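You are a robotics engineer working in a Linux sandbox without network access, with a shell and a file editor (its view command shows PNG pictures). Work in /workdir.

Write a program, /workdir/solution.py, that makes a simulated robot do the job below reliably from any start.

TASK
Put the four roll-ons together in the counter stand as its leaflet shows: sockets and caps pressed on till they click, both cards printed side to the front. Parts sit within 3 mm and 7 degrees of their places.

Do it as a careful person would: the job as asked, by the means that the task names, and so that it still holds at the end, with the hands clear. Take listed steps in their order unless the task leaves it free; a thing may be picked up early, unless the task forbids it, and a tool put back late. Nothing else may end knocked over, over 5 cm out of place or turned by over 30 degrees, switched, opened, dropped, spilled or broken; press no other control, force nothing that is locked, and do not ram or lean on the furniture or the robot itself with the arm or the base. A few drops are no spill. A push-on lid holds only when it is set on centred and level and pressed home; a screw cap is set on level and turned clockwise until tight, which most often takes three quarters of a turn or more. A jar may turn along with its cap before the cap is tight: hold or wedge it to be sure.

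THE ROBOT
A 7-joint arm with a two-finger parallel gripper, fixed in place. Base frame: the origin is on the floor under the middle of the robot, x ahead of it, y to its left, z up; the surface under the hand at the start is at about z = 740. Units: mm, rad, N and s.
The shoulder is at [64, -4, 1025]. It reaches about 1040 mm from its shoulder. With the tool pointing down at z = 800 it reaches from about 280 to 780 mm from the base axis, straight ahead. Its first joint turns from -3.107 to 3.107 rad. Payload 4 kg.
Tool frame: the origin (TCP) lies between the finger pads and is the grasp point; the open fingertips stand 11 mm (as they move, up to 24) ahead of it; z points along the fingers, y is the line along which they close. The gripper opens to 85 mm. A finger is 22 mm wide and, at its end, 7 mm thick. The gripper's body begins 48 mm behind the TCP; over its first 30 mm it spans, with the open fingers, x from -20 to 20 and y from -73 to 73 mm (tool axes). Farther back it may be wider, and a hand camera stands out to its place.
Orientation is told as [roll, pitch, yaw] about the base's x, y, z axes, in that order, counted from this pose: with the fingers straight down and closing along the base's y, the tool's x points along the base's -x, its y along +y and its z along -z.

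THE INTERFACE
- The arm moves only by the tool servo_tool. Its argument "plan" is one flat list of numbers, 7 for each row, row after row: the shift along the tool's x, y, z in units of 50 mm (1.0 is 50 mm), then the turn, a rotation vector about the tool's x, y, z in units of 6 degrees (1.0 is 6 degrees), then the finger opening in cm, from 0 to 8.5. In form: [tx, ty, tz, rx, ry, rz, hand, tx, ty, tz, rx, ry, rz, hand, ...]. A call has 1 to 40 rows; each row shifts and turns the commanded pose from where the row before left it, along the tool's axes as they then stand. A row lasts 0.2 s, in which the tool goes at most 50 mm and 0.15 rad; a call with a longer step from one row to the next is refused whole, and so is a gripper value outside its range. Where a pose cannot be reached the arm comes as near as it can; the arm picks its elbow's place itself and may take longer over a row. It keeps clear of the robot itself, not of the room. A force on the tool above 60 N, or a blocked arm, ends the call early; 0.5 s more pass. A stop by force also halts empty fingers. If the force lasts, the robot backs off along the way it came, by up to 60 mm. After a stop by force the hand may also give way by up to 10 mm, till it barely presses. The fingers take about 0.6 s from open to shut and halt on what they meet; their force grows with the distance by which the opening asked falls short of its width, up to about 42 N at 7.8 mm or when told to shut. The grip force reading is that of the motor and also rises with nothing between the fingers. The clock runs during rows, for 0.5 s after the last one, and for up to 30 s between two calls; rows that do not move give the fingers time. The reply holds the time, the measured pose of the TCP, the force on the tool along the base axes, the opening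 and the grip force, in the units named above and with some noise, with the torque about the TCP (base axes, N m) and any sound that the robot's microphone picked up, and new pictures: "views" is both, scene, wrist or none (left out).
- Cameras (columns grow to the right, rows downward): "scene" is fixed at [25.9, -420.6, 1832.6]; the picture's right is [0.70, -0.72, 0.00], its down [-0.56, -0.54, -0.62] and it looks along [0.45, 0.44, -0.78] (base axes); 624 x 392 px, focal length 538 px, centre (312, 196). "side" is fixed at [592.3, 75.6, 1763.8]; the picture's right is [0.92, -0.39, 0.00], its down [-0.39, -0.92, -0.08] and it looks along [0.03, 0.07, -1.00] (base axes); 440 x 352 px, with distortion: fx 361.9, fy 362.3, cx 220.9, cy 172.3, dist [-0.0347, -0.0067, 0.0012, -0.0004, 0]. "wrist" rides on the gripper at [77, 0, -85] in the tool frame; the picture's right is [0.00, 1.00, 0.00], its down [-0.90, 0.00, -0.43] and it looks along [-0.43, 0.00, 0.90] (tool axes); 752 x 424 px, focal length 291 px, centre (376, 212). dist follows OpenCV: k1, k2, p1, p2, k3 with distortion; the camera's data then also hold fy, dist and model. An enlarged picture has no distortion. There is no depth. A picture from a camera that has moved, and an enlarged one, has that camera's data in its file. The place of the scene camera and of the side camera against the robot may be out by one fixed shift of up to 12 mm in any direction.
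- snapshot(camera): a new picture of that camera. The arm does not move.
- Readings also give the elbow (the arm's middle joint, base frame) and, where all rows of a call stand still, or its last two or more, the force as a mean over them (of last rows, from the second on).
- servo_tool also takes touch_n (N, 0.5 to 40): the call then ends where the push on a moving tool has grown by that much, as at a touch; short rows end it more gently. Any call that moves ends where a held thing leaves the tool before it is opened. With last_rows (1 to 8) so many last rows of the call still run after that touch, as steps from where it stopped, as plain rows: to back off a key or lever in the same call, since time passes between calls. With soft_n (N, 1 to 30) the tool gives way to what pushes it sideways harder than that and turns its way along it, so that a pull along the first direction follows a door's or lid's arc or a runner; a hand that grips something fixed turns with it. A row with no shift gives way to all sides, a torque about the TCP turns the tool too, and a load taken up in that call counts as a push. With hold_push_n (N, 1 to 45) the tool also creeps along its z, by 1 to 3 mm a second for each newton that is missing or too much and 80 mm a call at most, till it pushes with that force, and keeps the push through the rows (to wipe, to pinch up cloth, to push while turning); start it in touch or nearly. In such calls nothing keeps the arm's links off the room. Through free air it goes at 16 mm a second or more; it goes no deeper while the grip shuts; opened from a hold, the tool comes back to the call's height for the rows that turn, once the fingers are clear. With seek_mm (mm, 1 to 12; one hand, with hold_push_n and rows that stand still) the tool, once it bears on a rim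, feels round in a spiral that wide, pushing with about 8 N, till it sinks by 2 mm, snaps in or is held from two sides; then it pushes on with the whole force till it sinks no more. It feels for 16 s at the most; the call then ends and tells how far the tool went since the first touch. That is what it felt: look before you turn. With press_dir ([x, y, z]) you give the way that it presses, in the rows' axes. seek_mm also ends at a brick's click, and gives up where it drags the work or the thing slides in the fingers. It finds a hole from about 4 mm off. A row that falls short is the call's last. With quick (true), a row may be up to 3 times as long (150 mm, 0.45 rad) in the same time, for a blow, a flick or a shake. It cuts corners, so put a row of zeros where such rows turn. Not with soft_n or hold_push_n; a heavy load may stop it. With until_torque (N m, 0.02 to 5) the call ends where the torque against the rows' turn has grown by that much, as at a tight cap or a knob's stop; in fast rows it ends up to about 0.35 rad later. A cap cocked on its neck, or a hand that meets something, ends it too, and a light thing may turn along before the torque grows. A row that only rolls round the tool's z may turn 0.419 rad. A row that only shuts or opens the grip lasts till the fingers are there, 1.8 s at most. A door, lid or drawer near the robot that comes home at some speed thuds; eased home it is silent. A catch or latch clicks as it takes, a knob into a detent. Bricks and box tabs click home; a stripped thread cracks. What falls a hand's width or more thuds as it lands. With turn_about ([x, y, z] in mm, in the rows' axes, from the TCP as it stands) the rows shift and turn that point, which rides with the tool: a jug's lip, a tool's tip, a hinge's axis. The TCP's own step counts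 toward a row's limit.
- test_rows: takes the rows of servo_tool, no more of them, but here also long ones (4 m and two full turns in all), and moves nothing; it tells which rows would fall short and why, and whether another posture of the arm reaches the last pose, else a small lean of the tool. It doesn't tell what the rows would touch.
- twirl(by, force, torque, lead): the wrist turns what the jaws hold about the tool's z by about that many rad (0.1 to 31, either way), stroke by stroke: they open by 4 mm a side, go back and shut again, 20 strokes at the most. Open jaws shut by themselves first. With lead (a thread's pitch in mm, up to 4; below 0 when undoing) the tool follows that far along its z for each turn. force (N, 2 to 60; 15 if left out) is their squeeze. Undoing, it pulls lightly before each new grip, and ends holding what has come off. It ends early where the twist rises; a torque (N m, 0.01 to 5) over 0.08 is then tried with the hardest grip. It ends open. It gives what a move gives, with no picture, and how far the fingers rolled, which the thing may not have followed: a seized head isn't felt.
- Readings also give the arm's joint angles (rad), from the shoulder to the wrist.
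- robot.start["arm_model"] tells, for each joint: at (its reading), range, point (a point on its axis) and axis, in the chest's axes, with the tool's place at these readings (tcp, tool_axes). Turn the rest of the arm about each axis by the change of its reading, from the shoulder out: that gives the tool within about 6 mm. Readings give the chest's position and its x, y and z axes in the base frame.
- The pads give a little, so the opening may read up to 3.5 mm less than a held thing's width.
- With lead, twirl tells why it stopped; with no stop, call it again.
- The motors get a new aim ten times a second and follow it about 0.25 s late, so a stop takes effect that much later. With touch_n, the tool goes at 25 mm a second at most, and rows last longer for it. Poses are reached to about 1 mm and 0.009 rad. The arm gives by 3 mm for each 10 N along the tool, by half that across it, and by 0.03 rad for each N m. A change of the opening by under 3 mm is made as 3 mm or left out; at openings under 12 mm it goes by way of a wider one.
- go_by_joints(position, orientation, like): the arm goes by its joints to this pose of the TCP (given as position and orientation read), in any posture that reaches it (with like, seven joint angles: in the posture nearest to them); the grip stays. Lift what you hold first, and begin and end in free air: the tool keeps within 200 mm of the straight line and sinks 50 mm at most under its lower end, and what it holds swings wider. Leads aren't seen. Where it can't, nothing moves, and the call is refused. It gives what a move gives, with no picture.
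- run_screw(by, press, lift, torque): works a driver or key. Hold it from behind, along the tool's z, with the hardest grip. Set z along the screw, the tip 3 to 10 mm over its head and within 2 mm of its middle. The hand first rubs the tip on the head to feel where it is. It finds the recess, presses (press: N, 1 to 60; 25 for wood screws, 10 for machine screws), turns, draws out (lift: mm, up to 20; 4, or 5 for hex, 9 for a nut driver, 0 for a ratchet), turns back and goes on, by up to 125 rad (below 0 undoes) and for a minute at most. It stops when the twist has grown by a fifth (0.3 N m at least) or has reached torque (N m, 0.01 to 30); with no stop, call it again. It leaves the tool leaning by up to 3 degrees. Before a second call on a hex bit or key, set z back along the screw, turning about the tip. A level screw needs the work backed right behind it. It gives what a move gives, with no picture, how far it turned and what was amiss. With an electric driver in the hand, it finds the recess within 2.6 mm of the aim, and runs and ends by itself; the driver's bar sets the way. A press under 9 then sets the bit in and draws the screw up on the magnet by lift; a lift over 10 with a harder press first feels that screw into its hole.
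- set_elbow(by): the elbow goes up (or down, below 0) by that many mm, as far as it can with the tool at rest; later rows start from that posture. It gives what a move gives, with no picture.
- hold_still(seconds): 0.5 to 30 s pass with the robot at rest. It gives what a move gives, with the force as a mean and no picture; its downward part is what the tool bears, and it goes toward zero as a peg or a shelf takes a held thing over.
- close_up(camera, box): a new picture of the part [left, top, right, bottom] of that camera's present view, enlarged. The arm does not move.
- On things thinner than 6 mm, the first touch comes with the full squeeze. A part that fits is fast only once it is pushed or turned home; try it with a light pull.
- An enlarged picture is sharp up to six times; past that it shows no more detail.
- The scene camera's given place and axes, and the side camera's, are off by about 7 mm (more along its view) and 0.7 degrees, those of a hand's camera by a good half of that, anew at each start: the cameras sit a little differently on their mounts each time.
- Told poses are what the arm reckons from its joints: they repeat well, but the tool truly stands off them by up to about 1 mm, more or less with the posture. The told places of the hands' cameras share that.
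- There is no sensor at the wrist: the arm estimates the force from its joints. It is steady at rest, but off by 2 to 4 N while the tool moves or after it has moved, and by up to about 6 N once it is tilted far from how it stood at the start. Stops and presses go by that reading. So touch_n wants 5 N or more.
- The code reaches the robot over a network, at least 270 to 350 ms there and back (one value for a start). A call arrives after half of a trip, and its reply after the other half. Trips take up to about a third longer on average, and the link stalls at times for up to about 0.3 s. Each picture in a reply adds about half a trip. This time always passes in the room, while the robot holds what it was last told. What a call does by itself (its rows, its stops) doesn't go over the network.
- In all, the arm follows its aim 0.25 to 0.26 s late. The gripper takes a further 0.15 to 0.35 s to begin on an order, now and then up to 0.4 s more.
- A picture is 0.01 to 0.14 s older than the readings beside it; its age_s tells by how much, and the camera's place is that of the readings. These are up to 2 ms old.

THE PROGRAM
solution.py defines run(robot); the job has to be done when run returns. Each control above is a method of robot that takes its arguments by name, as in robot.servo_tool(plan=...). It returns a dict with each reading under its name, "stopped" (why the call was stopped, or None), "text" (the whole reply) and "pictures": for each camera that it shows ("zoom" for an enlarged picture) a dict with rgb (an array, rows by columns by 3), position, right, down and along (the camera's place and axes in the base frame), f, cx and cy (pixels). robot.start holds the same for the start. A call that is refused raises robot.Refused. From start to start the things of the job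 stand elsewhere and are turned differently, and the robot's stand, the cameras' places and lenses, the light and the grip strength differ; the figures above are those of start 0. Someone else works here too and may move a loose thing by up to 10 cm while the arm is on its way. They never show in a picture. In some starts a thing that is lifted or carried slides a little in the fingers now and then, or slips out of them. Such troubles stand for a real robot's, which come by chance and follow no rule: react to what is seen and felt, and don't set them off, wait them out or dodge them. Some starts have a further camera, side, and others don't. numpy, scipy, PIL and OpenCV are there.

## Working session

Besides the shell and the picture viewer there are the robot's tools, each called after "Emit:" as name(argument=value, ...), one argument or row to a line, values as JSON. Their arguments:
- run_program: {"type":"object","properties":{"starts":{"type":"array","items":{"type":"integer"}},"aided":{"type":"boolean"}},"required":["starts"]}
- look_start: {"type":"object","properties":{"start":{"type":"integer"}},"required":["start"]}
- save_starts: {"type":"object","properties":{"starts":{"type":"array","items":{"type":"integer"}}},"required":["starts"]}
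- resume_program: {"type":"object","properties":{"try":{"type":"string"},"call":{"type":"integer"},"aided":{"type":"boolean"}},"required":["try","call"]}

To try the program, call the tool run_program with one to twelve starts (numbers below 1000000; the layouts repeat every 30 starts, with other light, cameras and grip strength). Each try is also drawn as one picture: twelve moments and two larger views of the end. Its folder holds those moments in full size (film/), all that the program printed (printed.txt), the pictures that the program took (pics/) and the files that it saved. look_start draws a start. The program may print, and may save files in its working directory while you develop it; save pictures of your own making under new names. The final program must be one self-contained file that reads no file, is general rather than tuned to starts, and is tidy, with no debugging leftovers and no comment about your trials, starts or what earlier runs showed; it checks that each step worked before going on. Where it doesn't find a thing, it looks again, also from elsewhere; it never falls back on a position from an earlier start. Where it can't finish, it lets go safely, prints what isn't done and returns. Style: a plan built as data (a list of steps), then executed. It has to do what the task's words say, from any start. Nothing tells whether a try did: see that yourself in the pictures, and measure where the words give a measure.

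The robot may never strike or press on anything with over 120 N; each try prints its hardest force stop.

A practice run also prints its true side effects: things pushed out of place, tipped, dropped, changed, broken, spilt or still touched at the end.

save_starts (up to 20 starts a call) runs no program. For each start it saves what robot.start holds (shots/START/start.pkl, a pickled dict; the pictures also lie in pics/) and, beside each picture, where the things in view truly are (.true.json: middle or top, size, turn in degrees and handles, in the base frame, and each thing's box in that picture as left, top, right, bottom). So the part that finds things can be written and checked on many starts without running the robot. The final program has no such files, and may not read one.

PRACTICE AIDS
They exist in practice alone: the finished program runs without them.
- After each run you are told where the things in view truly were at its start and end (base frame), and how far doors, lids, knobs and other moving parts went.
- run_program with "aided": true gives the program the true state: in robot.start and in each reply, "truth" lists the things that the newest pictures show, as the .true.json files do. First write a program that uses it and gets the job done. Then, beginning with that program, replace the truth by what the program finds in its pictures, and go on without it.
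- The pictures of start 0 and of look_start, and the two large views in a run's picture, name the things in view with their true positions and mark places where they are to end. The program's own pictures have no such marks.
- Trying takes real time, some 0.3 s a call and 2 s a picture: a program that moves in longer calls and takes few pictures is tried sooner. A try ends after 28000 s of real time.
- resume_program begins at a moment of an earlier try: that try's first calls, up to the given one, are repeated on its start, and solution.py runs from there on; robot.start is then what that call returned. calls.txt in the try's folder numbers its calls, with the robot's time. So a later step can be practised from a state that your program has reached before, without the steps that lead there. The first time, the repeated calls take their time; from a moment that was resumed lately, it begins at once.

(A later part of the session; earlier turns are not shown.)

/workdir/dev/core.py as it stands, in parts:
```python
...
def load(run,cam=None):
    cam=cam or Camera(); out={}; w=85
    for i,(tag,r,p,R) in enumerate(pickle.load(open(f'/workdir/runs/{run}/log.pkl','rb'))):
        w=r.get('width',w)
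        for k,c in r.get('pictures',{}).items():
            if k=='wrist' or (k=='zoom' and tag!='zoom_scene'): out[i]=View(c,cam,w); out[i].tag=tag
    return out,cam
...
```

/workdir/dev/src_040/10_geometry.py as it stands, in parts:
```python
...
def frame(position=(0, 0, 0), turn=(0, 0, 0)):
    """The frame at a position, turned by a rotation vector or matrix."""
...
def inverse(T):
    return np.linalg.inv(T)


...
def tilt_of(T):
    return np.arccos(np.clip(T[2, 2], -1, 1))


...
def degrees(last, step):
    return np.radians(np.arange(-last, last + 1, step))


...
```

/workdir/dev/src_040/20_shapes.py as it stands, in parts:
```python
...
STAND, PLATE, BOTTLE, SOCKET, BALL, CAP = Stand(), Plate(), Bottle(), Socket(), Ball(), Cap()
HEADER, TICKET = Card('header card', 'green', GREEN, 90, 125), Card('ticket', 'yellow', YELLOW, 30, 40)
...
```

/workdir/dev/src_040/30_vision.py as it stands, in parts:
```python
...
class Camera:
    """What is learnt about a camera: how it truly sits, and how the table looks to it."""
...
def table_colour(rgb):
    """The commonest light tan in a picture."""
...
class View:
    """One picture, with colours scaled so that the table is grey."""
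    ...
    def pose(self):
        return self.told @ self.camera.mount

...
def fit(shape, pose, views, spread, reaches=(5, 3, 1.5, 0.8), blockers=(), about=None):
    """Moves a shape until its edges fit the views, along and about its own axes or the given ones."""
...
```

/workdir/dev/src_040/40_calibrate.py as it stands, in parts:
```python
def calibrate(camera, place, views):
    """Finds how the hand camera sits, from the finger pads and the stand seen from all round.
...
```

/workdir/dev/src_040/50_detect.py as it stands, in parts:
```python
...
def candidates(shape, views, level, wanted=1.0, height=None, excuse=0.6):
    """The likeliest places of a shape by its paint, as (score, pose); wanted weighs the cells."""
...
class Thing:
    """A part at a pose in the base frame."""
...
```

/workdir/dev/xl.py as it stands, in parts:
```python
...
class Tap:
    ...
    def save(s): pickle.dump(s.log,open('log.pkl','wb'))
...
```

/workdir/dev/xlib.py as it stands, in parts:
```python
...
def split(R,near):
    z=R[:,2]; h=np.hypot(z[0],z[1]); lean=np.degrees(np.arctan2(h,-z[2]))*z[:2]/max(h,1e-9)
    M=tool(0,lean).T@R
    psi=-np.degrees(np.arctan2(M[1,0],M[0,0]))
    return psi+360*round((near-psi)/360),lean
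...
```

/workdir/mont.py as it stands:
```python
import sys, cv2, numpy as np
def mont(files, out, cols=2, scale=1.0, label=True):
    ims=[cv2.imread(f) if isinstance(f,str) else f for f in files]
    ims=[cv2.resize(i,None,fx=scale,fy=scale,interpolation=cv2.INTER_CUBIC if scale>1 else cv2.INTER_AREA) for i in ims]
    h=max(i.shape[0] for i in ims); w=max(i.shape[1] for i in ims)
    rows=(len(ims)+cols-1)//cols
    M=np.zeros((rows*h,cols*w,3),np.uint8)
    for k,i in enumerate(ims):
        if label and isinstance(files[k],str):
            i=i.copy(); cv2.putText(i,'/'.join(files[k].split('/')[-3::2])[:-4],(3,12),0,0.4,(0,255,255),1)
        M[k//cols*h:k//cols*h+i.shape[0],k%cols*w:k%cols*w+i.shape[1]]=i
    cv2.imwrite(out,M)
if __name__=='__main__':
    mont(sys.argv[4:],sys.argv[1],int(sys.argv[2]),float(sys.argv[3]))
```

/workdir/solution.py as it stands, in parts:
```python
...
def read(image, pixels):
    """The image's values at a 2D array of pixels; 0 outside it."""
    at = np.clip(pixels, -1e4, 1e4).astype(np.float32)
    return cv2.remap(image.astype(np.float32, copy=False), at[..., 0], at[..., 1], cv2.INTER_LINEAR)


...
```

```bash
cd /workdir; python3 - <<'P'
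import numpy as np, glob
from PIL import Image
D={ # stand x,y,yaw | plate | header | ticket | bottles | balls
120:"615 120 -90 614 121 660 119 569 121 615 148 614 94 615 40 614 203 615 94 615 40 615 148 614 203",
121:"583 68 -92 584 67 628 67 537 68 586 148 585 95 581 -15 583 40 583 40 585 95 586 148 581 -15",
122:"610 39 -88 611 38 655 41 565 36 610 65 612 11 614 -44 608 119 610 65 611 11 615 -44 608 119",
123:"602 -13 -92 602 -13 647 -13 557 -11 601 -41 605 68 599 -95 603 14 599 -95 603 14 605 68 601 -41",
124:"615 70 -90 616 71 660 71 569 70 615 -9 616 43 615 152 616 99 616 98 615 152 615 -9 617 44",
125:"615 -30 -90 616 -30 660 -29 570 -29 616 -2 616 -57 617 -111 615 51 616 -2 617 -111 616 51 616 -56",
126:"654 170 -80 654 170 698 179 609 161 649 196 659 143 668 90 640 250 659 143 640 251 649 196 668 90",
127:"600 45 -92 601 45 645 44 555 46 601 18 603 72 603 127 599 -36 599 -36 603 73 602 127",
128:"615 170 -90 616 170 661 171 569 171 615 89 616 197 616 251 616 143 616 197 616 143 616 250 615 88",
129:"615 71 -89 615 71 660 72 569 71 616 45 616 99 617 -9 615 153 616 45 615 153 616 99 617 -9",
130:"608 21 -85 609 21 653 26 563 17 606 48 617 -60 611 -6 602 102 607 48 612 -6 617 -60 603 101",
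131:"609 -55 -91 608 -54 654 -55 563 -54 609 -27 608 -82 607 -136 611 27 607 -135 610 27 608 -82 609 -27",
132:"611 -24 -89 612 -24 657 -22 566 -24 612 3 614 -106 613 -52 611 58 611 57 614 -105 613 -51",
133:"621 8 -90 622 8 667 9 576 8 622 -73 622 -20 621 34 623 89 623 89 622 -20 621 34 622 -73",
134:"673 104 -85 673 105 718 109 628 102 680 23 671 131 675 78 667 185 675 78 671 131 680 23 667 185",
135:"615 -30 -90 615 -29 660 -30 570 -30 615 -111 616 -57 615 -2 616 53 615 -2 615 53 615 -111 616 -57"}
for s,t in D.items():
    v=np.array(t.split(),float); c,a=v[:2],np.radians(v[2]); p=v[3:].reshape(-1,2)-c
    l=p@np.array([[np.cos(a),-np.sin(a)],[np.sin(a),np.cos(a)]])
    w=np.array([(x,0) for x in (-81,-27,27,81)])
    e=[np.hypot(*l[0]),np.hypot(*(l[1]-(0,45))),np.hypot(*(l[2]-(0,-45.5)))]
    r=[np.hypot(*(q-w).T).min() for q in l[3:]]
    print(s,'plate %.1f header %.1f ticket %.1f'%tuple(e),'bottles %.1f balls %.1f'%(max(r[:4]),max(r[4:])))
f=sorted(glob.glob('runs/041_start132/film/*')); print(f)
a=[Image.open(n) for n in f[7:10]+f[-1:]]
w,h=a[0].size
box=(int(w*.40),int(h*.40),int(w*.72),int(h*.85))
o=Image.new('RGB',(1400,310))
for k,i in enumerate(a): o.paste(i.crop(box).resize((350,310),Image.LANCZOS),(350*k,0))
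o.save('v/a.png')
P
```

```text
120 plate 1.4 header 1.0 ticket 1.1 bottles 2.2 balls 2.2
121 plate 1.4 header 0.6 ticket 1.7 bottles 2.2 balls 2.2
122 plate 1.4 header 0.4 ticket 1.5 bottles 2.4 balls 3.0
123 plate 0.0 header 1.6 ticket 0.6 bottles 1.1 balls 1.1
124 plate 1.4 header 1.0 ticket 0.5 bottles 2.2 balls 2.2
125 plate 1.0 header 1.0 ticket 1.1 bottles 2.0 balls 2.0
126 plate 0.0 header 1.2 ticket 1.1 bottles 0.7 balls 1.2
127 plate 1.0 header 0.6 ticket 0.8 bottles 2.1 balls 2.3
128 plate 1.0 header 1.4 ticket 1.1 bottles 1.0 balls 1.4
129 plate 0.0 header 0.2 ticket 0.9 bottles 1.8 balls 1.8
130 plate 1.0 header 1.1 ticket 0.3 bottles 2.0 balls 2.2
131 plate 1.4 header 0.8 ticket 0.5 bottles 1.2 balls 1.1
132 plate 1.0 header 1.6 ticket 0.9 bottles 1.9 balls 1.6
133 plate 1.0 header 1.4 ticket 0.5 bottles 2.0 balls 2.0
134 plate 1.0 header 1.1 ticket 2.0 bottles 1.1 balls 1.1
135 plate 1.0 header 0.0 ticket 0.5 bottles 2.2 balls 2.0
['runs/041_start132/film/00_0s.png', 'runs/041_start132/film/01_25s.png', 'runs/041_start132/film/02_81s.png', 'runs/041_start132/film/03_139s.png', 'runs/041_start132/film/04_184s.png', 'runs/041_start132/film/05_228s.png', 'runs/041_start132/film/06_325s.png', 'runs/041_start132/film/07_404s.png', 'runs/041_start132/film/08_500s.png', 'runs/041_start132/film/09_624s.png', 'runs/041_start132/film/10_854s.png', 'runs/041_start132/film/11_955s.png']
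```

View /workdir/v/a.png

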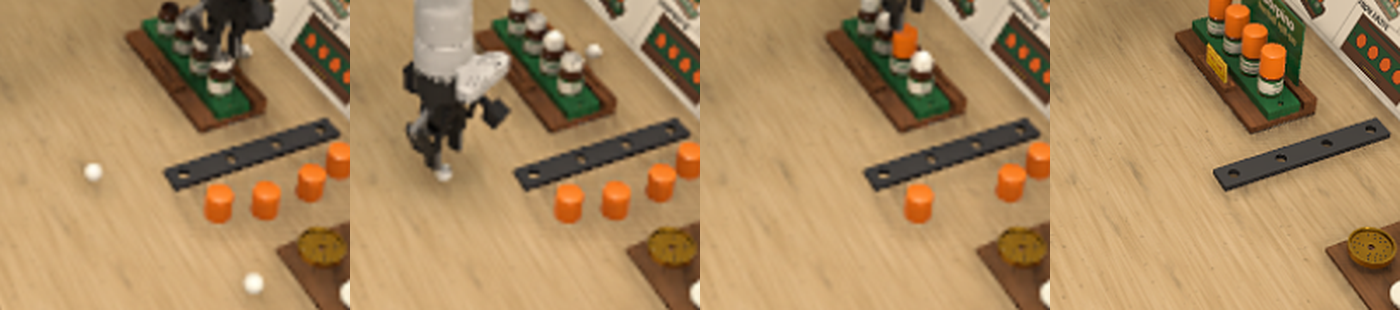

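```bash
cd /workdir; head -c 700 shots/0/pics/*wrist.true.json; echo; ls runs/041_start132/pics | sed -n '150,215p' | tr '\n' ' '; echo; grep -h "seated" runs/039_start11[2345789]/notes.txt | awk '{print $5,$6,$7,$8,$9}' | head -5; cat dev/dbg.py; sed -n 1,60p dev/core.py
```

```text
{"time_s": 0.0, "things": [{"name": "wooden counter stand", "centre": [615.0, 120.0, 756.0], "size": [256.0, 112.0, 32.0], "yaw": -90.0, "tilt": 0, "foot_top_z": [740.0, 772.0], "box": [188, 271, 349, 334]}, {"name": "green well plate", "centre": [464.0, 150.0, 748.0], "size": [252.0, 54.0, 16.0], "yaw": 65.0, "tilt": 0, "foot_top_z": [740.0, 756.0], "box": [186, 172, 362, 267]}, {"name": "green header card", "centre": [678.0, 467.0, 810.0], "size": [180.0, 3.0, 125.0], "yaw": 2.0, "tilt": 2, "foot_top_z": [748.0, 873.0], "box": [463, 308, 500, 424]}, {"name": "yellow ticket", "centre": [544.0, 460.0, 768.0], "size": [60.0, 3.0, 40.0], "yaw": 2.0, "tilt": 0, "foot_top_z": [748.0, 788.0], "bo
233_zoom.png 238_zoom.json 238_zoom.png 250_wrist.json 250_wrist.png 251_zoom.json 251_zoom.png 257_wrist.json 257_wrist.png 262_zoom.json 262_zoom.png 265_wrist.json 265_wrist.png 266_zoom.json 266_zoom.png 272_wrist.json 272_wrist.png 277_zoom.json 277_zoom.png 281_wrist.json 281_wrist.png 282_zoom.json 282_zoom.png 288_wrist.json 288_wrist.png 293_zoom.json 293_zoom.png 297_wrist.json 297_wrist.png 298_zoom.json 298_zoom.png 304_wrist.json 304_wrist.png 309_zoom.json 309_zoom.png 314_wrist.json 314_wrist.png 315_zoom.json 315_zoom.png 319_zoom.json 319_zoom.png 321_wrist.json 321_wrist.png 322_zoom.json 322_zoom.png 328_zoom.json 328_zoom.png 333_wrist.json 333_wrist.png 334_zoom.json 334_zoom.png 338_zoom.json 338_zoom.png 340_wrist.json 340_wrist.png 341_zoom.json 341_zoom.png 349_zoom.json 349_zoom.png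 352_wrist.json 352_wrist.png 353_zoom.json 353_zoom.png 357_zoom.json 357_zoom.png 360_wrist.json 
[ 1.1 0.2 -0.5] [
[-0.1 0.3 -0.1] [0. 0.
[ 0.4 0.3 -0.2] [
[-0.8 0.3 -1. ] [0.
[ 0.3 -0.2 -0.4] [0.
# development harness
import pickle, os, time, traceback
np.set_printoptions(suppress=True, precision=1, linewidth=250)
_LOG=open('notes.txt','w'); _R=[None]
def note(*a): print('%4d'%(_R[0].n if _R[0] else 0),*a,file=_LOG,flush=True)
class Tap:
    def __init__(s, robot): s.r=robot; s.start=robot.start; s.Refused=robot.Refused; s.log=[]; s.n=0; s.truth=[]
    def __getattr__(s, name):
        def call(**kw):
            r=getattr(s.r,name)(**kw); s.n+=1
            s.log.append((name,kw,{k:v for k,v in r.items() if k not in('pictures',)}))
            if 'truth' in r: s.truth=r['truth']
            odd={k:v for k,v in r.items() if 'stopped' not in k and k not in("joints allow a turn about the tool's z of",'mean force','text','t','position','orientation','ft_force','moment','width','finger_force','joint angles','elbow','chest position','chest axes','pictures','arm_model','truth')}
            if r.get('stopped') and 'changed by as much' not in r['stopped']: odd['stopped']=r['stopped']
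            for k in('hardest press of base, trunk or arm so far','stops so far'): odd.pop(k,0)
            if odd and odd!={'heard':'snap'} and name in('servo_tool','hold_still','go_by_joints'): note('   !!',r['t'],r['position'],r['width'],odd)
            return r
        return call
_persist=persist
def _dump(job,tag):
    b=job.bench; T=lambda t:(t.shape.name,t.pose)
    d={k:v for k,v in vars(b).items() if k not in('loose','built','room')}
    pickle.dump((d,[T(t) for t in b.loose],{k:T(t) for k,t in b.built.items()},vars(job.arm.camera),job.arm.aim),open(f'state_{_R[0].n}_{tag}.pk','wb'))
def persist(robot,name,action):
    job=getattr(action,'func',action).__self__
    def act(attempt):
        try: action(attempt)
        except Exception: _dump(job,'trouble'); raise
    return _persist(robot,name,act)
_run=run
def run(robot):
    tap=_R[0]=Tap(robot); t0=time.time()
    try: _run(tap)
    except Exception as e:
        note(traceback.format_exc()); print('EXC',repr(e))
    finally:
        note('end, real',round(time.time()-t0),'cpu',round(time.process_time())); pickle.dump(tap.log,open('calls.pkl','wb'))
import glob as _g, pickle, sys
def note(*a): print(*a)
for _f in sorted(_g.glob('/workdir/dev/src/*.py')): exec(compile(open(_f).read(),_f,'exec'))
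sys.path.insert(0,'/workdir')
from mont import mont
np.set_printoptions(suppress=True,precision=3,linewidth=170)
def load(run,cam=None):
    cam=cam or Camera(); out={}; w=85
    for i,(tag,r,p,R) in enumerate(pickle.load(open(f'/workdir/runs/{run}/log.pkl','rb'))):
        w=r.get('width',w)
        for k,c in r.get('pictures',{}).items():
            if k=='wrist' or (k=='zoom' and tag!='zoom_scene'): out[i]=View(c,cam,w); out[i].tag=tag
    return out,cam
def draw(view,items,reach=None,s=1):
    im=cv2.resize(np.ascontiguousarray(view.rgb[...,::-1]),None,fx=s,fy=s,interpolation=cv2.INTER_CUBIC)
    for shape,pose in items:
        sg=Sighting(view,view.pose,shape,pose,[] if isinstance(shape,Pads) else view.hand); m=match_edges(sg,reach or 1)
        at=view.project(apply(pose,m.points))
        for a,t,w in zip(at,m.targets,m.weight):
            a=((a+.5)*s-.5)*16; t=((t+.5)*s-.5)*16
            if reach and w>0: cv2.line(im,tuple(a.astype(int)),tuple(t.astype(int)),(255,255,0),1,cv2.LINE_AA,4)
            cv2.circle(im,tuple(a.astype(int)),12,(255,0,255) if w>0 else (0,0,255),-1,cv2.LINE_AA,4)
    return im
import json, os
def loadrun(run,cam=None):
    """views of a debug run, by call number (as in notes.txt)"""
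    cam=cam or Camera(); out={}; w=85
    L=pickle.load(open(f'/workdir/runs/{run}/calls.pkl','rb')); files=sorted(_g.glob(f'/workdir/runs/{run}/pics/*.png'),key=lambda f:int(os.path.basename(f).split('_')[0]))
    files=[f for f in files if not os.path.basename(f).startswith('000')]; k=0
    for i,(n,kw,r) in enumerate(L,1):
        w=r.get('width',w)
        if n in('snapshot','close_up'):
            c=json.load(open(files[k][:-3]+'json')); c['rgb']=cv2.imread(files[k])[...,::-1].copy()
            out[i]=View(c,cam,w); out[i].file=files[k]; k+=1
    return out,cam
```

```bash
cd /workdir/dev; cat > t50.py <<'P'
from core import *
import re
def views_of(run,cam):
    fs=sorted(_g.glob(f'/workdir/runs/{run}/pics/*.png'),key=lambda f:int(os.path.basename(f).split('_')[0]))
    fs=[f for f in fs if not os.path.basename(f).startswith('000')]
    def ld(f):
        c=json.load(open(f[:-3]+'json')); c['rgb']=cv2.imread(f)[...,::-1].copy(); return View(c,cam,85)
    return fs,ld
for run in sys.argv[1:]:
    cam=Camera(); fs,ld=views_of(run,cam)
    k=[i for i,f in enumerate(fs) if 'zoom' in f][0]-1
    views=[ld(f) for f in fs[:k]]; cam.table_colour=table_colour(views[0].rgb)
    close=[ld(f) for f in fs[k:k+6]]
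    st=calibrate(cam,candidates(STAND,views,740.)[0][1],close[::2]+close[1::2]+views).pose
    last=[ld(f) for f in fs[-3:]]
    T={'plate':Thing(PLATE,st@frame(16*Z)),'header':Thing(HEADER,st@frame((0,45,16))),'ticket':Thing(TICKET,st@frame((0,-46,16)))}
    for n,x in enumerate(PLATE.wells):
        T[f'b{n}']=Thing(BOTTLE,st@frame((x,0,16))); T[f'c{n}']=Thing(CAP,st@frame((x,0,68)))
    bl=lambda *w:[s for k,t in T.items() if k not in w for s in t.solids]
    f=fit(STAND,st,last,(2,2,1,0,0,0.01),(3,1.5,0.8,0.6),bl()); s2=f.pose
    out=[]
    for n,x in enumerate(PLATE.wells):
        g=fit(CAP,s2@frame((x,0,68)),last,(3,3,2,0,0,0),(4,2,1,0.6),bl(f'c{n}',f'b{n}'))
        o=(inverse(s2)@g.pose)[:3,3]-(x,0,68); out.append('(%4.1f %4.1f)=%.1f'%(o[0],o[1],np.hypot(*o[:2])))
    lean=[]
    for k in('header','ticket'):
        t=T[k]; g=max((fit(t.shape,t.pose@frame(turn=a*X),last,(2,0.5,1.5,0.1,0.02,0.01),(5,3,1.5,0.8,0.6),bl(k)) for a in(0,.1,-.1)),key=merit)
        lean.append('%s %.1f (%.2f)'%(k[0],np.degrees(tilt_of(inverse(s2)@g.pose)),g.share))
    print(run[4:],'%.2f'%f.share,*out,*lean,flush=True)
P
cd /workdir/dev; (python3 t50.py $(cd ../runs; ls -d 040_*) > /tmp/a.txt 2>&1 & python3 t50.py $(cd ../runs; ls -d 041_*) > /tmp/b.txt 2>&1; wait); cat /tmp/a.txt /tmp/b.txt
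cd /workdir; python3 - <<'P'
from PIL import Image
a=[Image.open(f'runs/041_start132/pics/{n}.png').resize((470,265)) for n in ('262_zoom','277_zoom','321_wrist')]
o=Image.new('RGB',(1410,265))
for k,i in enumerate(a): o.paste(i,(470*k,0))
o.save('v/a.png')
P
```

```text
Traceback (most recent call last):
  File "/workdir/dev/t50.py", line 10, in <module>
    cam=Camera(); fs,ld=views_of(run,cam)
                        ~~~~~~~~^^^^^^^^^
  File "/workdir/dev/t50.py", line 4, in views_of
    fs=sorted(_g.glob(f'/workdir/runs/{run}/pics/*.png'),key=lambda f:int(os.path.basename(f).split('_')[0]))
              ^^
NameError: name '_g' is not defined
Traceback (most recent call last):
  File "/workdir/dev/t50.py", line 10, in <module>
    cam=Camera(); fs,ld=views_of(run,cam)
                        ~~~~~~~~^^^^^^^^^
  File "/workdir/dev/t50.py", line 4, in views_of
    fs=sorted(_g.glob(f'/workdir/runs/{run}/pics/*.png'),key=lambda f:int(os.path.basename(f).split('_')[0]))
              ^^
NameError: name '_g' is not defined
```

View /workdir/v/a.png

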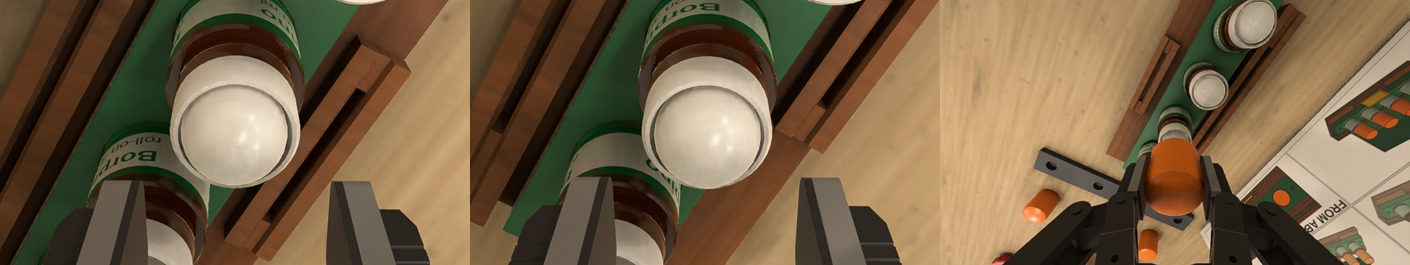

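```bash
cd /workdir/dev; sed -i 's/^import re/import glob as _g/' t50.py; (python3 t50.py $(cd ../runs; ls -d 040_*) > /tmp/a.txt 2>&1 & python3 t50.py $(cd ../runs; ls -d 041_*) > /tmp/b.txt 2>&1; wait); cat /tmp/a.txt /tmp/b.txt
```

```text
calibrate 0.46 4824
calibrate 0.95 5034
start120 0.85 (-1.6 -1.1)=2.0 (-1.0  0.1)=1.0 (-0.3 -0.6)=0.7 (-1.0  0.4)=1.0 h 0.1 (0.72) t 1.0 (0.71)
calibrate 0.41 4597
calibrate 0.93 4861
start121 0.80 ( 0.6  0.6)=0.8 (-0.3  0.7)=0.8 ( 0.9  1.4)=1.7 ( 1.3  0.9)=1.5 h 0.1 (0.68) t 0.8 (0.71)
calibrate 0.45 4749
calibrate 0.95 5008
start122 0.88 ( 0.6  0.8)=1.0 ( 0.0  1.0)=1.0 ( 0.6  0.5)=0.8 ( 1.7  1.3)=2.2 h 0.2 (0.65) t 0.7 (0.71)
calibrate 0.43 4829
calibrate 0.96 5171
start123 0.90 ( 0.7 -0.1)=0.8 ( 0.5 -0.1)=0.5 ( 1.4  0.2)=1.4 ( 1.5  0.3)=1.5 h 0.0 (0.77) t 2.4 (0.70)
calibrate 0.42 5018
calibrate 0.94 5273
start124 0.84 (-0.7  0.3)=0.8 (-1.3  0.4)=1.4 (-0.0  1.2)=1.2 (-1.1  0.3)=1.1 h 0.0 (0.75) t 1.8 (0.74)
calibrate 0.47 5027
calibrate 0.95 5253
start125 0.85 ( 0.2  0.2)=0.3 (-0.5  1.0)=1.1 ( 0.2  0.7)=0.7 ( 0.1  1.4)=1.4 h 0.2 (0.72) t 1.9 (0.70)
calibrate 0.42 4767
calibrate 0.94 4722
start126 0.83 (-1.1  0.7)=1.3 (-0.5 -0.7)=0.8 ( 0.6  0.4)=0.7 ( 0.6  0.2)=0.6 h 0.0 (0.82) t 2.1 (0.83)
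calibrate 0.42 4738
calibrate 0.92 5059
start127 0.80 (-1.8 -0.1)=1.8 (-0.7  1.0)=1.2 (-0.2  0.8)=0.9 (-0.5  0.8)=0.9 h 0.3 (0.73) t 0.9 (0.69)
calibrate 0.44 4634
calibrate 0.91 4984
start128 0.79 ( 0.4  0.9)=1.0 (-0.2  0.6)=0.6 ( 0.6  1.0)=1.2 ( 0.6  0.2)=0.7 h 0.2 (0.62) t 1.8 (0.80)
calibrate 0.44 4964
calibrate 0.93 5187
start129 0.76 (-1.1  1.2)=1.6 (-1.3  1.3)=1.9 (-1.2  1.1)=1.7 (-0.8  1.4)=1.6 h 0.1 (0.63) t 1.7 (0.77)
calibrate 0.46 4897
calibrate 0.96 5098
start130 0.91 ( 0.1  1.6)=1.6 (-0.4  1.0)=1.1 ( 0.2  0.9)=1.0 ( 0.8  1.8)=2.0 h 0.0 (0.66) t 2.3 (0.72)
calibrate 0.45 4868
calibrate 0.97 5222
start131 0.90 (-1.0 -0.1)=1.0 (-1.1 -0.6)=1.3 ( 0.1 -0.0)=0.1 (-0.2 -0.2)=0.2 h 0.1 (0.77) t 3.1 (0.69)
calibrate 0.43 4835
calibrate 0.95 5248
start132 0.92 (-0.4  1.2)=1.2 ( 0.5  1.2)=1.3 ( 0.8  1.4)=1.6 ( 0.7  1.2)=1.4 h 0.0 (0.64) t 2.4 (0.72)
calibrate 0.43 5022
calibrate 0.94 5205
start133 0.88 ( 0.2  1.7)=1.7 ( 0.8  0.2)=0.8 ( 0.8  1.4)=1.6 ( 0.3  1.5)=1.5 h 0.4 (0.62) t 0.8 (0.68)
calibrate 0.42 4837
calibrate 0.92 4804
start134 0.78 ( 0.6  0.3)=0.6 ( 0.0  0.0)=0.0 ( 0.2 -0.5)=0.5 ( 0.9  0.1)=0.9 h 0.0 (0.76) t 2.3 (0.73)
calibrate 0.46 4872
calibrate 0.93 4860
start135 0.89 (-1.5  0.6)=1.6 (-0.6  0.0)=0.6 (-0.1  0.9)=0.9 ( 0.5  0.0)=0.5 h 0.1 (0.68) t 1.7 (0.71)
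```

```bash
cd /workdir; md5sum solution.py dev/final_040.py runs/041_start135/solution.py; python3 -c "import ast;ast.parse(open('solution.py').read());print('ok')"
```

```text
292f3c9b0c8fca1be3f337250a8c0ca9  solution.py
292f3c9b0c8fca1be3f337250a8c0ca9  dev/final_040.py
292f3c9b0c8fca1be3f337250a8c0ca9  runs/041_start135/solution.py
ok
```

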